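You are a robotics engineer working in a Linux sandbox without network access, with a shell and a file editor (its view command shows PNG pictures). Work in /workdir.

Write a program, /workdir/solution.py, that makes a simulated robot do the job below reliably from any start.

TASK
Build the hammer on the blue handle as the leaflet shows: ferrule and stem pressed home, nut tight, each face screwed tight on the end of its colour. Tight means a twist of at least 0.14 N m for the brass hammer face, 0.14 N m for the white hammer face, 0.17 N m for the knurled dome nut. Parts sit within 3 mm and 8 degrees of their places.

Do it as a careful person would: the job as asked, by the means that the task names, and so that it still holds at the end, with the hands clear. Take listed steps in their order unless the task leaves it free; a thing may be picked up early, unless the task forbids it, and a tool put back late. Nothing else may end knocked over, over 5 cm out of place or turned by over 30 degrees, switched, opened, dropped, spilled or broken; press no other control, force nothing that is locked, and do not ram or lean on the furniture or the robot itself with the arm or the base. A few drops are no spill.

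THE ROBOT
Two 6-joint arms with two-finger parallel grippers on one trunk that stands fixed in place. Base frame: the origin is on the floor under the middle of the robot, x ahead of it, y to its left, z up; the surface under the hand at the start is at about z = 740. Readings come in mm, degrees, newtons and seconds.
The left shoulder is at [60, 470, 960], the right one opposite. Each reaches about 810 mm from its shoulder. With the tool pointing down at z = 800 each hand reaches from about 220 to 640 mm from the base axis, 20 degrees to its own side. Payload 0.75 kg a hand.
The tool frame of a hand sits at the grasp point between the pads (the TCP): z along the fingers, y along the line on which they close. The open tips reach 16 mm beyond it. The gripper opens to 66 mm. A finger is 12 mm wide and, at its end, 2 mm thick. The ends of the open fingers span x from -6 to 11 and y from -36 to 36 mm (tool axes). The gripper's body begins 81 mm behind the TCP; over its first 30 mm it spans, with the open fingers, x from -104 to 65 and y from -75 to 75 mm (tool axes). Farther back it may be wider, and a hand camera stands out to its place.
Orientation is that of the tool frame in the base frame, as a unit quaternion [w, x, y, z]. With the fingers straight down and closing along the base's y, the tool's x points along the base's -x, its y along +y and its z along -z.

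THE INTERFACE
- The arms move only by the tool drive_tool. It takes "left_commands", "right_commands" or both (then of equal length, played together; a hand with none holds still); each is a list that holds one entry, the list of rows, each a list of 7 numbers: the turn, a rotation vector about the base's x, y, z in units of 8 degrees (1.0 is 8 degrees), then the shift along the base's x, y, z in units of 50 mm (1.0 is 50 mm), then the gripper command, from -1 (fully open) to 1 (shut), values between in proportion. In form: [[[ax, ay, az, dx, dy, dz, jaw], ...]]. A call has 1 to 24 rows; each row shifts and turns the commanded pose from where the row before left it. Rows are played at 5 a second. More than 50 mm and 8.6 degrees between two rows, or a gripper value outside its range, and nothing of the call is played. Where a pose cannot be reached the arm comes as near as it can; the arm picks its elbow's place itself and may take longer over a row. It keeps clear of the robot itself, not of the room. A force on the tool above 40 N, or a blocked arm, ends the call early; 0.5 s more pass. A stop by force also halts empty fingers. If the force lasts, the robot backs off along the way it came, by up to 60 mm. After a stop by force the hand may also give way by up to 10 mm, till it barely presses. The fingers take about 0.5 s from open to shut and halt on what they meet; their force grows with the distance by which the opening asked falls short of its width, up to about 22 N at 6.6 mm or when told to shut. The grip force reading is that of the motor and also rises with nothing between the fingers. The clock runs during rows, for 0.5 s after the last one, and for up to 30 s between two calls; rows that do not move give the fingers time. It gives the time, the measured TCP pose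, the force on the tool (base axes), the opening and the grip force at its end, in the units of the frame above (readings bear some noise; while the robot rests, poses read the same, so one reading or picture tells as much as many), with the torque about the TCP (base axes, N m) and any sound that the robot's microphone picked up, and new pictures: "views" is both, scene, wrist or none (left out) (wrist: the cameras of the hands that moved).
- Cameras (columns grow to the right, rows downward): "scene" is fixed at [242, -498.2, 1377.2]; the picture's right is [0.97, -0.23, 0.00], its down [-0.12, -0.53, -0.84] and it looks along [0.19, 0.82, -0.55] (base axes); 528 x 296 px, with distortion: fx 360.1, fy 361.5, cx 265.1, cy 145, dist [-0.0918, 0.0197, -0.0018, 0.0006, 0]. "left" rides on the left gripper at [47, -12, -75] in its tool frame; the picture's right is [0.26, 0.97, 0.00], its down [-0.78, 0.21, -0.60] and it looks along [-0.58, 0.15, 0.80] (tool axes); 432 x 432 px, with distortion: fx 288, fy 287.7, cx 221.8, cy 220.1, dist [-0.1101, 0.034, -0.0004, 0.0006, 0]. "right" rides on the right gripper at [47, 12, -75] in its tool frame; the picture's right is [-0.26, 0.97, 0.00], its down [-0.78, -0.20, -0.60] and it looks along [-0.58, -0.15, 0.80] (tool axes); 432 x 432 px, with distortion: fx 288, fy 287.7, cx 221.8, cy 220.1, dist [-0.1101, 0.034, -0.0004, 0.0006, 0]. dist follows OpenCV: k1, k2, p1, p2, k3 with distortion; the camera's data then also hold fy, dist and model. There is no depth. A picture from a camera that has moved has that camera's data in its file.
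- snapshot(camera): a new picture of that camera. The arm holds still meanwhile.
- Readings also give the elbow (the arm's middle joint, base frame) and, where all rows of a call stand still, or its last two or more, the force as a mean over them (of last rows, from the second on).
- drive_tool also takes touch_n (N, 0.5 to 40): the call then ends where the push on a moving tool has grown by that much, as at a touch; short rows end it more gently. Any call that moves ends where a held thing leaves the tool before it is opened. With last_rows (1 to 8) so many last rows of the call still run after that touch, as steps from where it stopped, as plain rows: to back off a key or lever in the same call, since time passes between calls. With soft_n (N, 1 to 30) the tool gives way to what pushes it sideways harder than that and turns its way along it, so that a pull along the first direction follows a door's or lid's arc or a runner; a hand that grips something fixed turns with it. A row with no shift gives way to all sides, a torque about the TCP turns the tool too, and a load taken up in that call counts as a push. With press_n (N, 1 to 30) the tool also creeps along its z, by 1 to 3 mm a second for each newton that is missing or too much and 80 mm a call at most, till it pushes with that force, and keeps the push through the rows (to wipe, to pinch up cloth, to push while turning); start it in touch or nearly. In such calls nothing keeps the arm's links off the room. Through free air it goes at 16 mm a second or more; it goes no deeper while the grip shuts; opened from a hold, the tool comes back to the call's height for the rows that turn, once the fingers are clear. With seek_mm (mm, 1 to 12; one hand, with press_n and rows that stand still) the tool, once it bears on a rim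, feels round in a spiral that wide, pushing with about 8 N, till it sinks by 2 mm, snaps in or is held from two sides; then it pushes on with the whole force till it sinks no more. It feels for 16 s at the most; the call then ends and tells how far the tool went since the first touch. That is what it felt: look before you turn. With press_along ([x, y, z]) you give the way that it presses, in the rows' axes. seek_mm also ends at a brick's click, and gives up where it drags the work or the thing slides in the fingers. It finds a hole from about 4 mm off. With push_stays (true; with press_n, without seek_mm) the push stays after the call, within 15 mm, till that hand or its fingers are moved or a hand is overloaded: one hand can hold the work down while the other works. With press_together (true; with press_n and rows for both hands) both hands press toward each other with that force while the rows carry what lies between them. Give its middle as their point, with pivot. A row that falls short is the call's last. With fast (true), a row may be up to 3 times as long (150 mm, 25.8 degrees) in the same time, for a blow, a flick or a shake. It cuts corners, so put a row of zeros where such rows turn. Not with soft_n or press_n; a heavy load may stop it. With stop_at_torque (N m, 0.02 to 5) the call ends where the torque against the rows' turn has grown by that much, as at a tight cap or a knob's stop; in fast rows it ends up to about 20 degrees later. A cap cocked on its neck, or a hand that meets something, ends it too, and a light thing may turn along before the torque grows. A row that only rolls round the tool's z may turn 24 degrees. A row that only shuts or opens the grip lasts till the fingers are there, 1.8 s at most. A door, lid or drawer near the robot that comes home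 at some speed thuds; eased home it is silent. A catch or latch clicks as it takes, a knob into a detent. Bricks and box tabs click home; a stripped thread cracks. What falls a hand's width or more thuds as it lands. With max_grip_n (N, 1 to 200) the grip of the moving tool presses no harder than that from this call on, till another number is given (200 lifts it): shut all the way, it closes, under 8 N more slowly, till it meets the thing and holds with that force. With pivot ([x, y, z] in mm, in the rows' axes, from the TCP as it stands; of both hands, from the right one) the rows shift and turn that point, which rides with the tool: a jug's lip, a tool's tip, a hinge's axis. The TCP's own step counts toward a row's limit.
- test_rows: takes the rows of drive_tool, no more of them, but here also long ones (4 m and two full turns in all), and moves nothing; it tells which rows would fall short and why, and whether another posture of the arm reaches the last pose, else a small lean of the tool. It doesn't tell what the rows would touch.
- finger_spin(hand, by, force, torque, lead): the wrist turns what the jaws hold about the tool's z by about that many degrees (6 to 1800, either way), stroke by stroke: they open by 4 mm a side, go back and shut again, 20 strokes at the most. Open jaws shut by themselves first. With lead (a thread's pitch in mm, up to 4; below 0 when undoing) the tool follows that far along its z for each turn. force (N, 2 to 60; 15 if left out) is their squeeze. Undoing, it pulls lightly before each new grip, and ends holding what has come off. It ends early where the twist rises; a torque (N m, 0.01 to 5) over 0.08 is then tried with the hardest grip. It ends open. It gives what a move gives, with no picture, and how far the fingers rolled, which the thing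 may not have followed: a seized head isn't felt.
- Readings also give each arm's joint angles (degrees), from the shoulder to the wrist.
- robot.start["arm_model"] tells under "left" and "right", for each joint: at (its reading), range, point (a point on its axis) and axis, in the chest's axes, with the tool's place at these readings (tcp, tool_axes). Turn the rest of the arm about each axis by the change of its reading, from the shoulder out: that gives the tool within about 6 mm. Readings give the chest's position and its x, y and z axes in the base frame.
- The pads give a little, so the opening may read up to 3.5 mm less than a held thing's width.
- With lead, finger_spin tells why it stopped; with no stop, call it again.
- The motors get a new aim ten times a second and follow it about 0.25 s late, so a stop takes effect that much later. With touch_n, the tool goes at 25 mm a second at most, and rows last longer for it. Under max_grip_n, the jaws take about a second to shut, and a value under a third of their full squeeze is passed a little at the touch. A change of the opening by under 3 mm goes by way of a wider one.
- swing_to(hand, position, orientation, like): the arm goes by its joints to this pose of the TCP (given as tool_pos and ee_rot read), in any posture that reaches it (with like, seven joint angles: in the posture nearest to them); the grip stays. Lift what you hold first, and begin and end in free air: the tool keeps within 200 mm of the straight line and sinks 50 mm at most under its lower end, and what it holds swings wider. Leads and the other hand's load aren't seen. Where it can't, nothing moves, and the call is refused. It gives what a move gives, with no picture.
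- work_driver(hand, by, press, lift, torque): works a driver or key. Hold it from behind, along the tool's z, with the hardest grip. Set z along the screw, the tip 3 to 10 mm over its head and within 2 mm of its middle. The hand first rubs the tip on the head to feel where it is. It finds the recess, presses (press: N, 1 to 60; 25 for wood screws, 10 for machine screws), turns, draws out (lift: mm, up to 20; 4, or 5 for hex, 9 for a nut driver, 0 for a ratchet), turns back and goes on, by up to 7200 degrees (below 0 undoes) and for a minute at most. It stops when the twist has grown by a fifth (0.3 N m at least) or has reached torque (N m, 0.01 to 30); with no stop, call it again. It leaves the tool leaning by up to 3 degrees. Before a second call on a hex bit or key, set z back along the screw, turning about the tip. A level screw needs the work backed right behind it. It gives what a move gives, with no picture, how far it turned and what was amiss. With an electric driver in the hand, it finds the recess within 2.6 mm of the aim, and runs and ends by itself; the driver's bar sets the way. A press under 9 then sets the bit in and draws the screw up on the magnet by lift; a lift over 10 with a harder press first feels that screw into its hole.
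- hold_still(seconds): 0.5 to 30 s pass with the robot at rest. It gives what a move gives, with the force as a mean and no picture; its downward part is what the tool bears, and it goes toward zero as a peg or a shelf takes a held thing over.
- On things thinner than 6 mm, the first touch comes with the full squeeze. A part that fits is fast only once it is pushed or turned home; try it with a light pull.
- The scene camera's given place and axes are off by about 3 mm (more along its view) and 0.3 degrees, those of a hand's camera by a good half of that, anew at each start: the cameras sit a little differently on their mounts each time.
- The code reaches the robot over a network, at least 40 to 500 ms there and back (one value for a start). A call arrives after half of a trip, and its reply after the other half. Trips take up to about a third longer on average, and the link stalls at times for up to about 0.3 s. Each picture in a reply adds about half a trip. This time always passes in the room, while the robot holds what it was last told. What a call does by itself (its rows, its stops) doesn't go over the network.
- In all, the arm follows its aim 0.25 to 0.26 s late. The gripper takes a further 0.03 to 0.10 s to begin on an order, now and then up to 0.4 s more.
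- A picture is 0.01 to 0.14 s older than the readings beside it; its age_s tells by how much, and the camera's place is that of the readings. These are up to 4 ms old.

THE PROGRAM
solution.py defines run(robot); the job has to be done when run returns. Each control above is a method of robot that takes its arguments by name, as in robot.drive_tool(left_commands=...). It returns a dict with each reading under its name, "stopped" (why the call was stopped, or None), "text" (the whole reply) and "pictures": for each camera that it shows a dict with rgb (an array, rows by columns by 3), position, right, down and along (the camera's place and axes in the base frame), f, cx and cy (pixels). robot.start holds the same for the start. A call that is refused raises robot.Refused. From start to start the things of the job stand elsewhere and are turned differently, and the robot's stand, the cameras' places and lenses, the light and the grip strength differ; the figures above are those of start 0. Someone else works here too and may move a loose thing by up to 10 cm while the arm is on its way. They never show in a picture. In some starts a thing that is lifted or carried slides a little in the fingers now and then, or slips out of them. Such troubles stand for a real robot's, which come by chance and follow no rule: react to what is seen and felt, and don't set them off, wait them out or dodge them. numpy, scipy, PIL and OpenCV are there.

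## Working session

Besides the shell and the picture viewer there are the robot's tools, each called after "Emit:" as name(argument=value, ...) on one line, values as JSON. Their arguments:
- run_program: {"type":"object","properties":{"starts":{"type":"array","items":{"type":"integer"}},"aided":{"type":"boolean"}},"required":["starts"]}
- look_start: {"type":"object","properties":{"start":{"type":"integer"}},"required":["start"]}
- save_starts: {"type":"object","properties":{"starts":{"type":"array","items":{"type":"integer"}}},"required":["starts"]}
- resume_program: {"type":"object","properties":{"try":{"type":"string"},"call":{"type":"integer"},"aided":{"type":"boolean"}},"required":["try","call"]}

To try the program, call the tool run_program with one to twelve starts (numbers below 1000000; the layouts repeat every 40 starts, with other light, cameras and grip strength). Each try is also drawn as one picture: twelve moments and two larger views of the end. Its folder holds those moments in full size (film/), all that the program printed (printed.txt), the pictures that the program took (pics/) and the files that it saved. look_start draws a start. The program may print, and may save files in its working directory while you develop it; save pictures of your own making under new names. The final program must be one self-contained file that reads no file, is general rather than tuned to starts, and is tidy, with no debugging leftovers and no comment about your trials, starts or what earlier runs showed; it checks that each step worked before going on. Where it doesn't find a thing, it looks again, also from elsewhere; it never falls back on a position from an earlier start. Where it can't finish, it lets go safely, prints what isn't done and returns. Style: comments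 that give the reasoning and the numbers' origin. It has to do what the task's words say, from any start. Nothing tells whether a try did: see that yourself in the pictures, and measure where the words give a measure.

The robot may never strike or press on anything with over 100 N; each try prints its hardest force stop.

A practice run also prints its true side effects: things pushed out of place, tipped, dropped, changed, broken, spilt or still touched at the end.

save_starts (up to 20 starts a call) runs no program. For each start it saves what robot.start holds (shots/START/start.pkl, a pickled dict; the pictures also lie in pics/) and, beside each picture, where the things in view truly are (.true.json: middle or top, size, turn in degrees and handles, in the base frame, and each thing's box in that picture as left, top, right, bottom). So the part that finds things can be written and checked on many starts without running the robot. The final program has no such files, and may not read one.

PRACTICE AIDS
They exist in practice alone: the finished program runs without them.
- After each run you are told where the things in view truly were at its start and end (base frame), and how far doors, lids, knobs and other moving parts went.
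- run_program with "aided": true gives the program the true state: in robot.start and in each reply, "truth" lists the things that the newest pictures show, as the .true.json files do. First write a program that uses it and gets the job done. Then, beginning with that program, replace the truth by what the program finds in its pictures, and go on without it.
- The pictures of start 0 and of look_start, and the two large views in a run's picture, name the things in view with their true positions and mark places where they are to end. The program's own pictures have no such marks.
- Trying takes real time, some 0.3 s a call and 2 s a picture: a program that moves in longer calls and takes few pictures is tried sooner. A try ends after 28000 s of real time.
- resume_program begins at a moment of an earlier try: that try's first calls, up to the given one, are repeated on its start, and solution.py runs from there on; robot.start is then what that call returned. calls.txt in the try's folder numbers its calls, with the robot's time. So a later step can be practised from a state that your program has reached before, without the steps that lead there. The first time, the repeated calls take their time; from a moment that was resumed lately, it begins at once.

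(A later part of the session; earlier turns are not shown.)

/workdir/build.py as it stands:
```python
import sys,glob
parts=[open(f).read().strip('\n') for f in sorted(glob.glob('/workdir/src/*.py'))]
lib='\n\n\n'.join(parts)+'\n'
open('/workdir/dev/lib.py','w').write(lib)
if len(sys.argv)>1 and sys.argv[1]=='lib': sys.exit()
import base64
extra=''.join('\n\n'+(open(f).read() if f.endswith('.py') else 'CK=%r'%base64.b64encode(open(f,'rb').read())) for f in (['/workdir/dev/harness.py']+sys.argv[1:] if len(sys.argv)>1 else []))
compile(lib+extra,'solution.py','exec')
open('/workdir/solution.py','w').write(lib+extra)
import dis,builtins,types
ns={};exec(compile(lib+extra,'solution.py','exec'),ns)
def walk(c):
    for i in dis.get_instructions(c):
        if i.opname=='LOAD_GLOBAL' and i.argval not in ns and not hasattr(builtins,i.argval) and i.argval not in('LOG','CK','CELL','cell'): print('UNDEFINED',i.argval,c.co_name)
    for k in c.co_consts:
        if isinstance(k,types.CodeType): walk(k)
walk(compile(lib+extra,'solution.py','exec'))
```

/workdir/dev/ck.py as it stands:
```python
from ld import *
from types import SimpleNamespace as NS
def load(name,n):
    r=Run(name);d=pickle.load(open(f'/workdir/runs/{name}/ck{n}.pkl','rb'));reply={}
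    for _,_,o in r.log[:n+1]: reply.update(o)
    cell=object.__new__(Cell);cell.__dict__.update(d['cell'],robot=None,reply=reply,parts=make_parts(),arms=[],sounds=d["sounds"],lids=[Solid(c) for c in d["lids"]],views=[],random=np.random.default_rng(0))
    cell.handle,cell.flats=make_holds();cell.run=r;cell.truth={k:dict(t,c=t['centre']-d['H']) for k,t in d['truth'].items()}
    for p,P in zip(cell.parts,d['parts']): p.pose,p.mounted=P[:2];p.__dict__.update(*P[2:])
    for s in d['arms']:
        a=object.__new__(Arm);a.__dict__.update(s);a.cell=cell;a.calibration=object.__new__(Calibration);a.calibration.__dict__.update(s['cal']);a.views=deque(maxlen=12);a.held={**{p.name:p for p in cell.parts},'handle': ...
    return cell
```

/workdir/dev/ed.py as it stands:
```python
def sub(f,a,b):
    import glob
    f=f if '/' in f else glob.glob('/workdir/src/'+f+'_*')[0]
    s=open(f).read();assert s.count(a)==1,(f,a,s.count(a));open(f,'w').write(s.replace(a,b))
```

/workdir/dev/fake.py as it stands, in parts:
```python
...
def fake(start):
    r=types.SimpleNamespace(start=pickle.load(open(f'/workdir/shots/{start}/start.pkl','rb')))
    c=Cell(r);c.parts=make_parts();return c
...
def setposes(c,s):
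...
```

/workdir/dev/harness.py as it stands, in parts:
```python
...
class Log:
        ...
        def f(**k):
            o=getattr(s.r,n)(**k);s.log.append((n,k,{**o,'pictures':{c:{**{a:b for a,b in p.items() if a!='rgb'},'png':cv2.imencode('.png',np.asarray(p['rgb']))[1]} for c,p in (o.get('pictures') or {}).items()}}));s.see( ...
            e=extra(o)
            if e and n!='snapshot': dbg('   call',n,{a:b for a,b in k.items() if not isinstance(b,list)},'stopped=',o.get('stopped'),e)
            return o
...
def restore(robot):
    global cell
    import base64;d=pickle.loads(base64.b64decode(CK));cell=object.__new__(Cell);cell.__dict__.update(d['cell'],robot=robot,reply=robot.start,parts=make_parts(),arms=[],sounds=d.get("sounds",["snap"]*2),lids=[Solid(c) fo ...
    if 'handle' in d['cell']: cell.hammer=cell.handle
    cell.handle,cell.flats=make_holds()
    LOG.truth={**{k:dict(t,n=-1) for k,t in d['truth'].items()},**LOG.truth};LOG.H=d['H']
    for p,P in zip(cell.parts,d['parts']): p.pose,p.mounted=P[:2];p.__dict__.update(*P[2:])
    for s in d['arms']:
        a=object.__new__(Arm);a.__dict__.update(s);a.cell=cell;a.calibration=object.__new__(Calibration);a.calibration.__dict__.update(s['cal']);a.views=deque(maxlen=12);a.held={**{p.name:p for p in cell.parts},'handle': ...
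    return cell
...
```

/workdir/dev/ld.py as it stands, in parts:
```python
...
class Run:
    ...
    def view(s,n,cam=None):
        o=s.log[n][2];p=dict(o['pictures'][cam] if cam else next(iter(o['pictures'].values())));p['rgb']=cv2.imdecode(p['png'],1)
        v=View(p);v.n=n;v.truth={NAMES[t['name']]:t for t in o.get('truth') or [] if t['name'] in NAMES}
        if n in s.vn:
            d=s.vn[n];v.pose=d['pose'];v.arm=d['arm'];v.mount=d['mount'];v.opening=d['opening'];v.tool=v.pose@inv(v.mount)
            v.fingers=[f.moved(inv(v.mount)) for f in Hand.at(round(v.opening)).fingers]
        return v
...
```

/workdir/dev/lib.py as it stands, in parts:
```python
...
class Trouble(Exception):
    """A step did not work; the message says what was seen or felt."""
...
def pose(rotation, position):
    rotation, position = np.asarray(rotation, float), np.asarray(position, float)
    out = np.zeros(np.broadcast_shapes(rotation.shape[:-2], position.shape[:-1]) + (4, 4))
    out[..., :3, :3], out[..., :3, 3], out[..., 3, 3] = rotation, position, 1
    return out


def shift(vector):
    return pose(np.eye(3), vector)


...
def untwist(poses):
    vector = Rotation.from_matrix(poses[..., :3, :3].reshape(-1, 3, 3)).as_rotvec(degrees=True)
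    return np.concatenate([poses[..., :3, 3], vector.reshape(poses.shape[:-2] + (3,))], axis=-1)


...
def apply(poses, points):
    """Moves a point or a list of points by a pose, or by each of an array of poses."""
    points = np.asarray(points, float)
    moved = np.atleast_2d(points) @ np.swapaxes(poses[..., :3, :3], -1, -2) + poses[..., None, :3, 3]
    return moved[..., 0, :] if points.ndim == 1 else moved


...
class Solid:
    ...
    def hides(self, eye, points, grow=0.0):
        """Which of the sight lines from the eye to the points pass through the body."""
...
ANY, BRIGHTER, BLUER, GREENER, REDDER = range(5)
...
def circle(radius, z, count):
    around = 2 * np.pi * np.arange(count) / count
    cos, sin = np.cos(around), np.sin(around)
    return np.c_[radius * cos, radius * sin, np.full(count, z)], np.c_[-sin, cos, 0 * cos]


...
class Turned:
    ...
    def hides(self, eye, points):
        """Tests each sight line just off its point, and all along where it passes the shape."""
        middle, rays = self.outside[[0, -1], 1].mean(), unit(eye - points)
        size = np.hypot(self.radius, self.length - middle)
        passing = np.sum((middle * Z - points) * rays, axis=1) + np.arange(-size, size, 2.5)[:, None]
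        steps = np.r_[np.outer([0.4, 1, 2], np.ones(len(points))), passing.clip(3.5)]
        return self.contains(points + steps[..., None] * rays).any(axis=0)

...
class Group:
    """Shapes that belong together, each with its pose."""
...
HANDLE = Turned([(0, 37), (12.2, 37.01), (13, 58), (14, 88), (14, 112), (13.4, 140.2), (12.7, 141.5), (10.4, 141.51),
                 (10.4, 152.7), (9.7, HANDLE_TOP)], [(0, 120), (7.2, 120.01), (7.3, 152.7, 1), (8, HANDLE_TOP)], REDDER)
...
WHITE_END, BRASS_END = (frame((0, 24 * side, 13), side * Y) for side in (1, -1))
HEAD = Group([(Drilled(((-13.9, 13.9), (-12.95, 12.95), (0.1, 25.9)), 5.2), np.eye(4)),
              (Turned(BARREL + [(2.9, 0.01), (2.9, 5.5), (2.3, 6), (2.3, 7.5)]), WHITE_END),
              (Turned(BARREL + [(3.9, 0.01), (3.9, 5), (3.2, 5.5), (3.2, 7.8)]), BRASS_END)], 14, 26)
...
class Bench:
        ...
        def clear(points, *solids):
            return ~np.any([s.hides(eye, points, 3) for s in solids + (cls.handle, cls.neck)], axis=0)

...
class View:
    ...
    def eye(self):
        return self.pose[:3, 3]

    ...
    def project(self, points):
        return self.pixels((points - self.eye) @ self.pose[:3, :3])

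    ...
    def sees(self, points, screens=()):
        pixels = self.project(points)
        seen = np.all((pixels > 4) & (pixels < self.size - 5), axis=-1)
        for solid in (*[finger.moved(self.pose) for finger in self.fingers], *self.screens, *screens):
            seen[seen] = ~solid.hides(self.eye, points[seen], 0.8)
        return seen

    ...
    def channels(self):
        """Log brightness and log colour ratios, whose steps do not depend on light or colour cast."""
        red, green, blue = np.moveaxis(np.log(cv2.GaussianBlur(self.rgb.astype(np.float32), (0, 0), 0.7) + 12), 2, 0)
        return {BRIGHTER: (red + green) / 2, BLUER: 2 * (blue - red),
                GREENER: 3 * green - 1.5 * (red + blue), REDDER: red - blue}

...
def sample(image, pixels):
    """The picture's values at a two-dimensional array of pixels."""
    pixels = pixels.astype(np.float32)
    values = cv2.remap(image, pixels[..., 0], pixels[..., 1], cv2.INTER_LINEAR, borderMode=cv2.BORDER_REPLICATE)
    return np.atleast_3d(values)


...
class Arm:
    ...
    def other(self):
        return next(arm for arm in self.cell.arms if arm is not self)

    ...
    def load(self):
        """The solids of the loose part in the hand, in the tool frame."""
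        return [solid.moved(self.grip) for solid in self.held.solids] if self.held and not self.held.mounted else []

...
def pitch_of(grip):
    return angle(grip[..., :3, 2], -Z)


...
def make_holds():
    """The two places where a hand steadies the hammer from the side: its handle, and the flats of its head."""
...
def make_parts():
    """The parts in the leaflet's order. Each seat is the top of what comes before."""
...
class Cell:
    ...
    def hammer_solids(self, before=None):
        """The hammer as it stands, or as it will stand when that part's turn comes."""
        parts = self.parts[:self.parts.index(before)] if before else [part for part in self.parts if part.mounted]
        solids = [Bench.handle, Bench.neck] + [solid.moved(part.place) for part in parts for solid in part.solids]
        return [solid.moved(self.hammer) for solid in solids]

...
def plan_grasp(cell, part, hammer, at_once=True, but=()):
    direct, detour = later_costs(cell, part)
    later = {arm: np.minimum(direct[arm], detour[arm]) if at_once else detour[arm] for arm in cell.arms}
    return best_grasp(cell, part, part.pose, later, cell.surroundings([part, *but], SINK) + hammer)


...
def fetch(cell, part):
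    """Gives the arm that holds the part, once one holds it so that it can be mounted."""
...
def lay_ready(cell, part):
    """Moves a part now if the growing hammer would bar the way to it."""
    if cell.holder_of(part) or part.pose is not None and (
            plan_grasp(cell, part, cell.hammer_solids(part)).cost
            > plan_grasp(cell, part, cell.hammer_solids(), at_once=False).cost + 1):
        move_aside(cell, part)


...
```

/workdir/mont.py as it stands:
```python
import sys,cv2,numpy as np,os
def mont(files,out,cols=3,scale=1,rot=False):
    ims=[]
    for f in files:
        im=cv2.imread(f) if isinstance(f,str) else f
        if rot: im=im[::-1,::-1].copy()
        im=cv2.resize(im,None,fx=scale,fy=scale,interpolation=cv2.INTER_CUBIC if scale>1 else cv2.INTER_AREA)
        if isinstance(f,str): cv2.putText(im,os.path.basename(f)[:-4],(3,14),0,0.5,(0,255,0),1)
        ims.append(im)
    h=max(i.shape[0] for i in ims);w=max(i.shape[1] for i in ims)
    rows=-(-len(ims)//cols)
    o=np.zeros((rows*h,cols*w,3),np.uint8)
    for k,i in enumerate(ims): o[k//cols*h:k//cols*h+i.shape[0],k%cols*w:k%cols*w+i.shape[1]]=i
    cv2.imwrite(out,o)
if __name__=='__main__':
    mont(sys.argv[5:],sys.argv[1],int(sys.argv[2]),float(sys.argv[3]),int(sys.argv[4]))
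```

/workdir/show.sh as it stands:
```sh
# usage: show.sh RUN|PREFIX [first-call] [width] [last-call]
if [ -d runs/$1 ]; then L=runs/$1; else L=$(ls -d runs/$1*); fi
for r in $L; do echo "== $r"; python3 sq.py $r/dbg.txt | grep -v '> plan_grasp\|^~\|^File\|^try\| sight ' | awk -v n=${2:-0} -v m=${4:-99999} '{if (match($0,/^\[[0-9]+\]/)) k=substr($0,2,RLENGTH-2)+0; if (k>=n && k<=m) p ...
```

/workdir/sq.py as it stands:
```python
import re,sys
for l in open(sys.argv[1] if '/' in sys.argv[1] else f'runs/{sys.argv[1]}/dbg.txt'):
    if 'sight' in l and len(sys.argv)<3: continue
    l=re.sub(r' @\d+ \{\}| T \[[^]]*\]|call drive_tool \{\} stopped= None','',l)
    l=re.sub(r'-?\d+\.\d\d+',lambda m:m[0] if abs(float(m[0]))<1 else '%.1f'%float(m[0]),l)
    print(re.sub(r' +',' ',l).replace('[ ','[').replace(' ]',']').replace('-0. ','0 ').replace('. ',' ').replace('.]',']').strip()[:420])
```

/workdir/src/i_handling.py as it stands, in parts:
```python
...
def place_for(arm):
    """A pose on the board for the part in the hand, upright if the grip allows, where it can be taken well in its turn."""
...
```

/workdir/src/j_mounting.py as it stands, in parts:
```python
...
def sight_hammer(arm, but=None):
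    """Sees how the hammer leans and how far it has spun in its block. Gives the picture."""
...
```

```bash
cd /workdir && cat dev/ld.py dev/hv.py; sed -n 1,75p src/c_vision.py
```

```text
import sys; sys.path.insert(0,'/workdir/dev')
from lib import *
import pickle,glob
from mont import mont
np.set_printoptions(precision=2,suppress=True,linewidth=220)
NAMES={'hammer ferrule':'ferrule','steel hammer stem':'stem','copper neck sleeve':'sleeve','black hammer head':'head','knurled dome nut':'nut','brass hammer face':'brass face','white hammer face':'white face','drilled hammer handle':'handle','steel holding block':'block'}
class Run:
    def __init__(s,name):
        s.name=name;s.log,s.notes=pickle.load(open(f'/workdir/runs/{name}/log.pkl','rb'))
        s.vn={}
        for n in s.notes:
            if n['kind']=='view': s.vn[n['of']]={**s.vn.get(n['of'],{}),**n}
    def view(s,n,cam=None):
        o=s.log[n][2];p=dict(o['pictures'][cam] if cam else next(iter(o['pictures'].values())));p['rgb']=cv2.imdecode(p['png'],1)
        v=View(p);v.n=n;v.truth={NAMES[t['name']]:t for t in o.get('truth') or [] if t['name'] in NAMES}
        if n in s.vn:
            d=s.vn[n];v.pose=d['pose'];v.arm=d['arm'];v.mount=d['mount'];v.opening=d['opening'];v.tool=v.pose@inv(v.mount)
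            v.fingers=[f.moved(inv(v.mount)) for f in Hand.at(round(v.opening)).fingers]
        return v
def virtual(v,centre,half,size=300,up=Z):
    """upright virtual close-up; returns image and projector"""
    F=frame(v.eye,centre-v.eye,np.cross(centre-v.eye,up)+1e-6);d=norm(centre-v.eye)
    g=(np.arange(size)+.5)/size*2*half-half;xx,yy=np.meshgrid(g,g)
    px=v.project(apply(F,np.stack([xx,yy,0*xx+d],-1).reshape(-1,3))).reshape(size,size,2).astype(np.float32)
    im=cv2.remap(v.rgb,px[...,0],px[...,1],cv2.INTER_CUBIC)[...,::-1].copy()
    def pr(P):
        c=apply(inv(F),P);return (c[...,:2]/c[...,2:]*d+half)/(2*half)*size-.5
    return im,pr
def dots(im,px,col=(0,255,0)):
    for u,w in np.rint(px).astype(int):
        if 0<=u<im.shape[1] and 0<=w<im.shape[0]: im[w,u]=col
    return im
def bright(im,g=0.7): return (255*(im/255.)**g).astype(np.uint8)
def label(im,t):
    cv2.putText(im,str(t),(2,12),0,0.4,(0,255,255),1);return im
from ld import *
P={p.name:p for p in make_parts()}
def overlay(r,n,half=70,zc=170,size=420):
    v=r.view(n);im,pr=virtual(v,np.array([0,0,zc]),half,size)
    for k in r.notes:
        if k['kind']=='hammer' and k['of']==n:
            mem=[(HANDLE,np.eye(4))]+[(P[a].shape,P[a].seat@shift(g*Z)) for a,g in k['members']]
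            p=Group(mem).outline(apply(inv(k['pose']),v.eye))[0];dots(im,pr(apply(k['pose'],p)))
    return label(im,f'{r.name} {n}')
if __name__=='__main__':
    r=Run(sys.argv[1]);mont([overlay(r,int(n)) for n in sys.argv[2:]],'/workdir/v/h.png',3,1,0)
# -------------------------------------------------------------------------------------- vision

class View:
    """One picture, the pose of its camera, and the solids that may stand in the way."""

    def __init__(self, picture):
        self.rgb = np.asarray(picture["rgb"])
        self.focal = np.array([picture["f"], picture.get("fy", picture["f"])])
        self.centre = np.array([picture["cx"], picture["cy"]])
        self.distortion = np.array(picture.get("dist", np.zeros(5)), float)
        self.pose = frame(picture["position"], picture["along"], picture["right"])
        self.size = np.array(self.rgb.shape[1::-1])
        self.screens, self.fingers = [], []  # the fingers are kept in the camera's own frame

    @property
    def eye(self):
        return self.pose[:3, 3]

    def pixels(self, local):
        """Pixels of points in the camera's frame; far outside the picture for those behind it."""
        x, y = np.moveaxis(local[..., :2] / np.maximum(local[..., 2:], 1e-3), -1, 0).clip(-3, 3)
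        k1, k2, p1, p2, k3 = self.distortion
        r2 = np.minimum(x * x + y * y, 1.6)
        gain = 1 + r2 * (k1 + r2 * (k2 + r2 * k3))
        return self.centre + self.focal * np.stack([x * gain + 2 * p1 * x * y + p2 * (r2 + 2 * x * x),
                                                    y * gain + 2 * p2 * x * y + p1 * (r2 + 2 * y * y)], axis=-1)

    def project(self, points):
        return self.pixels((points - self.eye) @ self.pose[:3, :3])

    def rays(self, pixels):
        matrix = np.r_[np.c_[np.diag(self.focal), self.centre], [Z]]
        flat = cv2.undistortPoints(pixels.reshape(-1, 1, 2).astype(float), matrix, self.distortion)[:, 0]
        return unit(np.c_[flat, np.ones(len(flat))] @ self.pose[:3, :3].T).reshape(pixels.shape[:-1] + (3,))

    def sees(self, points, screens=()):
        pixels = self.project(points)
        seen = np.all((pixels > 4) & (pixels < self.size - 5), axis=-1)
        for solid in (*[finger.moved(self.pose) for finger in self.fingers], *self.screens, *screens):
            seen[seen] = ~solid.hides(self.eye, points[seen], 0.8)
        return seen

    def normals(self, points, directions):
        along = unit(self.project(points + 0.1 * directions) - self.project(points))
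        return np.stack([-along[..., 1], along[..., 0]], axis=-1)

    @cached_property
    def light(self):
        """The picture with its gamma undone: only there does blur leave an edge in its place."""
        return ((self.rgb / 255.0) ** 2.2).astype(np.float32)

    @cached_property
    def channels(self):
        """Log brightness and log colour ratios, whose steps do not depend on light or colour cast."""
        red, green, blue = np.moveaxis(np.log(cv2.GaussianBlur(self.rgb.astype(np.float32), (0, 0), 0.7) + 12), 2, 0)
        return {BRIGHTER: (red + green) / 2, BLUER: 2 * (blue - red),
                GREENER: 3 * green - 1.5 * (red + blue), REDDER: red - blue}

    @cached_property
    def contours(self):
        """Each pixel's edge as a vector up to 1 long, at twice the angle of its normal, so that signs drop out."""
        root = cv2.GaussianBlur(np.sqrt(self.light), (0, 0), 0.8)
        across, down = cv2.Sobel(root, -1, 1, 0) / 8, cv2.Sobel(root, -1, 0, 1) / 8
        doubled = np.dstack([(across ** 2 - down ** 2).sum(axis=2), 2 * (across * down).sum(axis=2)])
        size = norm(doubled, axis=2)
        # Set against grain and against its strongest neighbour, so a strong edge is no wider than a weak one.
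        return doubled / (cv2.dilate(size, np.ones((3, 3))) + 0.015 ** 2)[..., None]

    def edges(self, pixels, normals, channels, reach):
        """How far along each normal the best edge within reach lies, and its strength (0 to 1)."""
        offset, strength = np.zeros(len(pixels)), np.zeros(len(pixels))
        for channel in np.unique(channels):
            these = channels == channel
            at, normal, span, rough, sure = pixels[these], normals[these], reach, 0.0, 1.0
            if channel != ANY:
```

```bash
cd /workdir && python3 - <<'E'
import sys;sys.path.insert(0,'dev')
from ed import sub
sub('j','circle(14.2, -2, 36)','circle(12.9, -2, 36)')
E
sed -i 's/views=\[\],random=np.random.default_rng(0))/views=[],commands_known=False,random=np.random.default_rng(0))/' dev/harness.py dev/ck.py
python3 build.py lib
cat > dev/t10.py <<'E'
from ld import *
P={p.name:p for p in make_parts()}
def shades(hammer,at,view):
    head, shades = dict(hammer.members)[HEAD], []
    for end in (WHITE_END, BRASS_END):
        band = apply(head @ end, circle(12.9, -2, 36)[0])
        band = apply(at, band[~hammer.hides(apply(inv(at), view.eye), band)])
        pixels = view.project(band[view.sees(band)])
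        shades.append(np.median(sample(view.channels[REDDER], pixels[None])) if len(pixels) > 8 else np.nan)
    return shades
for name in sys.argv[1:]:
    r=Run(name);out=[]
    for k in r.notes:
        if k['kind']=='hammer' and 'head' in dict(k['members']):
            mem=[(HANDLE,np.eye(4))]+[(P[a].shape,P[a].seat@shift(g*Z)) for a,g in k['members']]
            s=shades(Group(mem),k['pose'],r.view(k['of']))
            out.append('%d:%s'%(k['of'],'%.1f'%(s[0]-s[1])) if np.isfinite(s[0]-s[1]) else '-')
    print(name,' '.join(out) if len(sys.argv)<3 else ' '.join(o.split(':')[-1] for o in out))
E
cd dev && python3 t10.py 053_start17 && python3 t10.py 053_start35 053_start4 053_start9 053_start20 053_start32 052_start2 052_start8
```

```text
053_start17 178:-0.4 - 209:-0.7 222:-0.9 233:-0.9 240:-0.9 247:-0.9 253:-0.8 259:-0.9 269:-0.9 276:-0.9 282:-0.9 290:-0.9 299:-0.9 310:-0.9 320:-0.9 328:-0.9 339:-0.9 352:-0.9 364:-0.8 376:-0.9 385:-0.9 396:-0.9 405:0.1 415:0.2 424:0.7 431:0.8 - - - 478:0.9 487:1.1 - 503:1.0 508:1.0 527:1.1 540:1.0 560:1.0 582:0.6 - - - - - - - - - - - - - - - - - - - - - - - - - - - - - - - - - - - - - - - - - - - -
053_start35 -0.3 -0.6 -0.7 -0.9 -0.9 -0.9 -0.9 -0.9 -0.9 -0.9 -0.9 -0.9 -0.9 -0.9 -0.9 -0.9 -0.9 -0.9 -0.9 -0.6 -0.6 -0.9 -0.9 -0.8 -0.8 -0.6 -0.7 -0.7 -0.7 -0.6 - -0.6 -0.4 -0.5 -0.8 - - - - - - -0.6 - - - - - - -0.8
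053_start4 -0.7 -0.7 -0.5 - -0.8 -0.8 -0.8 -0.8 -0.9 -0.7 -0.9 -0.7 -0.7 - - -0.8 -0.4 -0.6 -0.5 -0.8 - - - - - - -0.7 - - - - - - -0.7
053_start9 -0.7 - -0.4 -0.8 -0.9 -0.9 - -0.8 - -0.7 -0.7 - -0.7 -0.7 -0.5 -0.7 - - -0.7 -0.4 -0.4 -0.2 -0.8 - - - - - - -0.8 - - - -0.0 - - -0.7
053_start20 -0.4 -0.5 -0.8 -0.9 -0.9 -0.9 -0.9 -0.9 -0.9 -0.9 -0.9 -0.9 -0.9 -0.8 -1.0 -0.7 -0.7 -0.6 -0.9 -0.8 -0.8 -0.9 -0.9 -0.8 -0.8 -0.9 -0.7 -0.7 -0.6 -0.8 - - - -0.6 -0.0 -0.1 -0.1 -0.4 -0.4 -0.8 - - - - - - -0.9 - - - - - - -0.7
053_start32 -0.2 - -0.6 - - - -0.9 -0.9 -0.9 -0.8 -0.8 -0.8 -0.9 - -0.7 -0.5 -0.5 - -0.9 - - - - - - - -0.8 - - - - - - -0.9
052_start2 -0.8 - -0.3 -0.9 - - - -0.9 -0.9 -0.9 -0.7 -0.6 - - -0.7 -0.6 -0.6 -0.5 -0.8 - - - - - - - - - - - - - - - -0.8
052_start8 - - -0.8 - - - -0.9 -0.9 -0.6 -0.6 - -0.9 -0.9 - -0.7 -0.3 -0.5 -0.4 -0.6 -0.4 -0.5 -0.8 - - - - - - -0.9 - - - - - - - - -0.7
```

```bash
cd /workdir && python3 - <<'E'
import sys;sys.path.insert(0,'dev')
from ed import sub
sub('j','which is over 0.5 redder than white','which is about 0.8 redder than white')
E
python3 build.py lib
cat > dev/t11.py <<'E'
from ld import *
from types import SimpleNamespace as NS
import time
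name=sys.argv[1];lo,hi=int(sys.argv[2]),int(sys.argv[3])
r=Run(name);H=None
for k in r.notes:
    if k['kind']=='hammer' and 'head' in dict(k['members']) and lo<=k['of']<=hi:
        parts=make_parts();handle,flats=make_holds()
        for p in parts:
            if p.name in dict(k['members']): p.mounted,p.gap=True,dict(k['members'])[p.name]
        cell=NS(parts=parts,handle=handle,flats=flats,hammer=k['pose'] if H is None else H)
        v=r.view(k['of']);arm=NS(cell=cell,look=lambda:v,load=[],other=NS(held=handle))
        t=time.time();f=sight_hammer(arm).fit;H=cell.hammer
        print(k['of'],'old %.0f new %.0f sup %.2f'%(untwist(k['pose'])[5],untwist(H)[5],f.support),'%.1fs'%(time.time()-t))
E
cd dev && python3 t11.py 053_start17 376 510
```

```text
376 old -2 new -2 sup 0.65 0.8s
385 old -2 new -2 sup 0.64 0.8s
396 old -3 new -3 sup 0.63 0.8s
405 old -3 new 56 sup 0.65 0.8s
415 old -3 new 56 sup 0.63 0.8s
424 old -46 new 133 sup 0.65 0.8s
431 old -46 new 134 sup 0.65 0.8s
439 old -49 new 131 sup 0.64 0.8s
457 old -51 new 129 sup 0.65 0.8s
465 old -57 new 124 sup 0.69 0.8s
478 old -56 new 124 sup 0.67 0.8s
487 old -7 new 173 sup 0.68 0.7s
493 old -7 new 173 sup 0.71 0.8s
503 old -3 new 178 sup 0.64 0.8s
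508 old -3 new 178 sup 0.67 0.8s
```

```bash
cd /workdir && bash show.sh 053_start17 376 170 432; cat dev/tr.py
```

```text
== runs/053_start17
[376] hammer l 466 0.7 [-2.3 -0.5 -2.0] [-3.0 6.7 204.4] TRUTH head [-2 7 204] tilt
[380] regrip nut gap 2.7 true 2.0 tips [-0.43 -0.68 5.9] lean 10.7 w 23.7 27.0 J6 -45
[380] gap nut 2.4 sup 0.72 ang 31 nut [-3 8 228] tilt 2 yaw -73.0
[385] hammer l 460 0.69 [-2.2 -0.58 -2.4] [-3.2 7.2 204.4] TRUTH head [-3 7 204] tilt
[390] regrip nut gap 2.2 true 2.0 tips [-0.69 -0.68 5.1] lean 10.6 w 23.7 27.0 J6 -45
[390] gap nut 2.1 sup 0.73 ang 32 nut [-3 8 228] tilt 2 yaw -163.0
[396] hammer l 472 0.67 [-2.3 -0.77 -2.9] [-3.5 6.9 204.2] TRUTH head [-3 7 204] tilt
[399] regrip nut gap 1.8 true 2.0 tips [-1.3 -0.45 4.4] lean 10.2 w 23.3 27.0 J6 -45
[399] gap nut 2.0 sup 0.70 ang 31 nut [-3 8 228] tilt 3 yaw 107.0
[405] hammer l 463 0.51 [-2.1 -0.5 -2.8] [-3.0 7.0 203.9] TRUTH head [-3 7 204] tilt
[409] regrip nut gap 1.6 true 2.0 tips [0.09 -0.29 5.6] lean 11.1 w 23.7 27.0 J6 -45
[409] gap nut 1.7 sup 0.61 ang 33 nut [-3 8 228] tilt 2 yaw 18.0
[415] hammer l 471 0.5 [-2.2 -0.77 -2.6] [-3.1 6.8 204.4] TRUTH head [-3 7 204] tilt
[418] regrip nut gap 1.3 true 1.0 tips [-0.45 0.91 4.5] lean 10.3 w 23.3 27.0 J6 -35
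[418] gap nut 1.3 sup 0.66 ang 33 nut [-3 9 227] tilt 3 yaw -73.0
[424] hammer l 470 0.68 [-2.1 -1.6 -45.8] [-3.8 7.4 204.5] TRUTH head [-3 8 204] tilt
[426] regrip nut gap 1.1 true 1.0 tips [-1.0 -0.65 4.5] lean 9.9 w 22.9 27.0 J6 -35
[426] gap nut 0.8 sup 0.61 ang 32 nut [-3 9 227] tilt 3 yaw -145.0
[431] hammer l 475 0.67 [-2.1 -1.8 -46.1] [-3.5 7.2 204.3] TRUTH head [-3 7 204] tilt
import sys; sys.path.insert(0,'/workdir/dev')
from ld import *
def trace(name,side,a,b,point=None):
    r=Run(name);cks=sorted(int(f.split('ck')[-1][:-4]) for f in glob.glob(f'/workdir/runs/{name}/ck*.pkl'));ck=next((c for c in cks if c>=b),cks[-1])
    d=pickle.load(open(f'/workdir/runs/{name}/ck{ck}.pkl','rb'));A=d['arms'][side=='right'];c=object.__new__(Calibration);c.__dict__.update(A['cal'])
    f=[k for k in r.notes if k['kind']=='fit' and k['n']<=b and r.vn[k['views'][0]]['arm']==side]
    grip=inv(r.view(f[-1]['views'][0]).tool)@f[-1]['pose'] if point is None else shift(point)@turn(Y,180)
    for n in range(a,b+1):
        k,kw,o=r.log[n]
        if side+'_tool_pos' not in o: continue
        T=pose(Rotation.from_quat(np.roll(o[side+'_ee_rot'],-1)).as_matrix(),o[side+'_tool_pos']);t=c.tool(joints_for(inv(A['shoulder'])@T))
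        print(n,k[:5],(t@grip)[:3,3].round(1),'tilt %.1f'%angle((t@grip)[:3,2],Z),o[side+'_ft_force'],o[side+'_gripper_width'],o.get('heard') or '')
if __name__=='__main__': trace(sys.argv[1],sys.argv[2],int(sys.argv[3]),int(sys.argv[4]),eval(sys.argv[5]) if len(sys.argv)>5 else None)
```

```bash
cd /workdir && cat > dev/t12.py <<'E'
import sys,time;sys.path.insert(0,'/workdir/dev')
from dev.fake import *
import lib
out=[]
def pick(cell,part,at_once=True):
    g=plan_grasp(cell,part,cell.hammer_solids(),at_once)
    if g.arm is None: raise Trouble('no grasp')
    g.arm.held,g.arm.grip=part,g.grip;out.append(f'{g.arm.name[0]}{pitch_of(g.grip):.0f}({g.cost:.0f})');return g.arm
def put_down(arm):
    p=arm.held;p.pose=place_for(arm);arm.held=None;out.append('down%s'%p.pose[:2,3].round().astype(int))
def hand_over(giver):
    p=giver.held;giver.held=None;giver.other.held=p;giver.other.grip=p.take_overs[len(p.take_overs)//2];out.append('over')
lib.pick,lib.put_down,lib.hand_over=pick,put_down,hand_over
for s in map(int,sys.argv[1:]):
    c=fake(s);setposes(c,s);out.clear();t=time.time()
    for p in c.parts[1:]:
        n=len(out)
        try: lay_ready(c,p)
        except Trouble as e: out.append('TROUBLE '+str(e))
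        if len(out)>n: out.insert(n,'ready-'+p.name.split()[0]+':')
    for p in c.parts:
        n=len(out)
        try: a=fetch(c,p)
        except Trouble as e: out.append('TROUBLE '+str(e))
        if len(out)>n+1: out.insert(n,p.name.split()[0]+':')
        elif '(' in out[-1] and int(out[-1].split('(')[1][:-1])<8: out.pop()
        else: out.insert(n,p.name.split()[0]+':')
        for a in c.arms: a.held=None
        p.mounted=True
    print(s,' '.join(out),'%.0fs'%(time.time()-t),flush=True)
E
(python3 dev/t12.py 31 1 15 16 17 20 0 5 6 12 13 > /tmp/a.txt 2>&1 &) ; python3 dev/t12.py 23 25 26 27 33 35 14 30 37 38 > /tmp/b.txt 2>&1; sleep 20; cat /tmp/a.txt /tmp/b.txt
```

```text
31 head: r10(5) down[ -87 -146] l30(3) brass: l20(4) down[ -69 -110] r0(1) white: r180(5) over 2s
1 head: r20(5) down[-105   -2] l20(2) nut: r10(5) down[ -51 -110] l20(2) white: r180(5) over 2s
15 head: r20(6) down[-105  -56] l20(2) brass: r90(8) over down[-105  -56] r0(1) white: r180(5) over 2s
16 head: r10(5) down[-105  -92] l20(2) nut: r180(8) over down[-33 142] l20(2) brass: l20(4) down[ -69 -110] r0(1) white: r10(5) down[-105  -38] l0(1) 3s
17 head: r20(5) down[-105 -146] l20(2) white: r180(5) over 2s
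20 head: r10(5) down[-105  -56] l20(2) nut: r20(5) down[-87 -56] l20(2) white: r150(6) over 2s
0 head: r23(6) down[ -87 -110] l10(1) brass: l20(4) down[ -87 -200] r0(1) white: r165(5) over 2s
5 nut: r20(4) down[-87  16] l10(1) white: r180(5) over 2s
6 head: r30(4) down[ -87 -164] l0(1) nut: r20(4) down[-51 -92] l0(1) brass: l20(4) down[ -51 -200] r0(1) white: r165(5) over 3s
12 nut: r20(4) down[-87 -56] l10(1) brass: l20(4) down[ -69 -110] r0(1) white: r165(5) over 3s
13 head: r10(4) down[ -51 -110] l10(1) brass: l20(4) down[ -33 -128] r0(1) white: r180(5) over 3s
23 head: r20(5) down[-105  -74] l30(2) nut: r20(5) down[-87 -74] l20(2) white: r150(5) over 2s
25 ferrule: l180(8) over down[ -51 -110] l20(2) sleeve: r0(4) down[ -51 -110] l20(2) head: r20(5) down[-105   16] l20(2) nut: l180(8) over down[ -51 -128] l20(2) white: r180(5) over 3s
26 head: r10(5) down[ -69 -128] l30(2) brass: r33(16) down[ -15 -200] r0(1) white: l180(8) over down[-105  -56] l0(1) 3s
27 head: r20(6) down[ -87 -110] l30(2) nut: r20(5) down[-87 -74] l20(2) brass: r165(8) over down[-105  -56] r0(1) white: r90(5) over 3s
33 head: r20(5) down[ -69 -146] l30(3) white: r135(5) over 2s
35 head: r20(6) down[ -69 -128] l30(2) brass: l20(4) down[ -69 -110] r0(1) white: r180(5) over 3s
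14 head: r10(5) down[ -51 -128] l30(3) brass: l20(4) down[ -69 -110] r0(1) white: r180(5) over 2s
30 nut: r20(4) down[-87 -56] l10(1) white: r180(5) over 2s
37 head: r20(4) down[ -69 -128] l10(1) brass: l20(4) down[ -51 -146] r0(1) white: r165(5) over 3s
38 nut: r20(4) down[ -51 -110] l10(1) white: r180(5) over 2s
```

```bash
cd /workdir && (python3 dev/t12.py 2 3 4 7 8 9 10 11 18 19 > /tmp/a.txt 2>&1 &) ; python3 dev/t12.py 21 22 24 28 29 32 34 36 39 > /tmp/b.txt 2>&1; sleep 8; cat /tmp/a.txt /tmp/b.txt; ls runs/053_start31/*.pkl; cd dev; python3 - <<'E'
from ck import *
import lib
c=load('053_start31',664)
p=c.parts[5];print(p.pose if p.pose is None else p.pose[:3,3],[a.held and a.held.name for a in c.arms])
out=[]
def pick(cell,part,at_once=True):
    g=plan_grasp(cell,part,cell.hammer_solids(),at_once)
    g.arm.held,g.arm.grip=part,g.grip;out.append(f'{g.arm.name[0]}{pitch_of(g.grip):.0f}({g.cost:.0f})');return g.arm
def put_down(arm):
    p=arm.held;p.pose=place_for(arm);arm.held=None;out.append('down%s'%p.pose[:2,3].round().astype(int))
lib.pick,lib.put_down=pick,put_down
try: fetch(c,p)
finally: print(out)
E
```

```text
2 nut: r20(4) down[ -51 -110] l10(1) white: r165(5) over 3s
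3 nut: r20(4) down[-87  16] l10(1) white: l163(12) over down[-105  -56] l0(1) 5s
4 white: r165(5) over 2s
7 sleeve: l90(8) over down[ -51 -110] l10(1) brass: l17(8) down[ -51 -110] r0(1) white: r180(5) over 5s
8 head: r10(4) down[ -69 -128] l10(1) brass: l10(5) down[ -51 -128] r0(1) white: r135(5) over 4s
9 brass: r180(8) over down[-105  -56] r0(1) white: l180(8) over down[-105  -56] l0(1) 2s
10 head: r30(4) down[ -87 -110] l0(0) brass: l20(4) down[ -51 -182] r0(1) white: r90(5) over 2s
11 brass: l10(6) down[ -51 -110] r0(1) white: r180(5) over 2s
18 sleeve: r10(4) down[ -69 -146] l20(1) white: r180(5) over 2s
19 sleeve: l90(8) over down[ -51 -128] l10(1) head: r20(4) down[ -51 -128] l10(1) nut: r20(4) down[ -51 -110] l10(1) brass: l20(4) down[ -51 -146] r0(1) white: r180(5) over 3s
21 ready-nut: l0(4) down[-51 106] head: r10(4) down[ -51 -110] l0(1) brass: l20(4) down[ -33 -128] r0(1) white: l180(8) over down[ -51 -128] l0(1) 7s
22 head: r10(4) down[ -87 -128] l10(1) brass: l180(5) over white: r180(5) over 2s
24 sleeve: l90(11) over down[ -51 -110] l10(1) brass: l10(4) down[ -51 -110] r0(1) white: r180(5) over 4s
28 ferrule: r150(7) over head: r30(5) down[ -69 -128] l10(1) white: r180(5) over 2s
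29 sleeve: r31(14) down[ -51 -110] l10(1) head: r10(4) down[-87 -92] l10(1) brass: r20(4) down[ -15 -200] r0(1) white: r150(6) over 4s
32 ready-nut: l10(5) down[-33 124] head: r20(4) down[ -33 -128] l10(1) white: r180(5) over 4s
34 ferrule: l7(10) nut: r20(4) down[-87 -92] l10(1) brass: l20(4) down[ -51 -110] r0(1) white: r90(5) over 3s
36 head: r20(4) down[ -69 -128] l10(1) white: r180(5) over 2s
39 head: r30(5) down[-105  -20] l10(1) white: r180(5) over 2s
runs/053_start31/ck101.pkl
runs/053_start31/ck1061.pkl
runs/053_start31/ck1189.pkl
runs/053_start31/ck1231.pkl
runs/053_start31/ck1376.pkl
runs/053_start31/ck1502.pkl
runs/053_start31/ck1621.pkl
runs/053_start31/ck168.pkl
runs/053_start31/ck1774.pkl
runs/053_start31/ck1905.pkl
runs/053_start31/ck2032.pkl
runs/053_start31/ck2164.pkl
runs/053_start31/ck220.pkl
runs/053_start31/ck41.pkl
runs/053_start31/ck664.pkl
runs/053_start31/ck70.pkl
runs/053_start31/ck797.pkl
runs/053_start31/ck924.pkl
runs/053_start31/log.pkl
[ -0.22 116.27   1.55] [None, None]
['l20(4)', 'down[ -87 -128]', 'r0(1)']
```

```bash
cd /workdir && python3 build.py dev/x17.py && df -h /workdir | tail -1 && free -m | head -2
```

```text
/dev/vda        252G  6.1G   76G   8% /
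               total        used        free      shared  buff/cache   available
Mem:            3984         419        2867          13         944        3565
```

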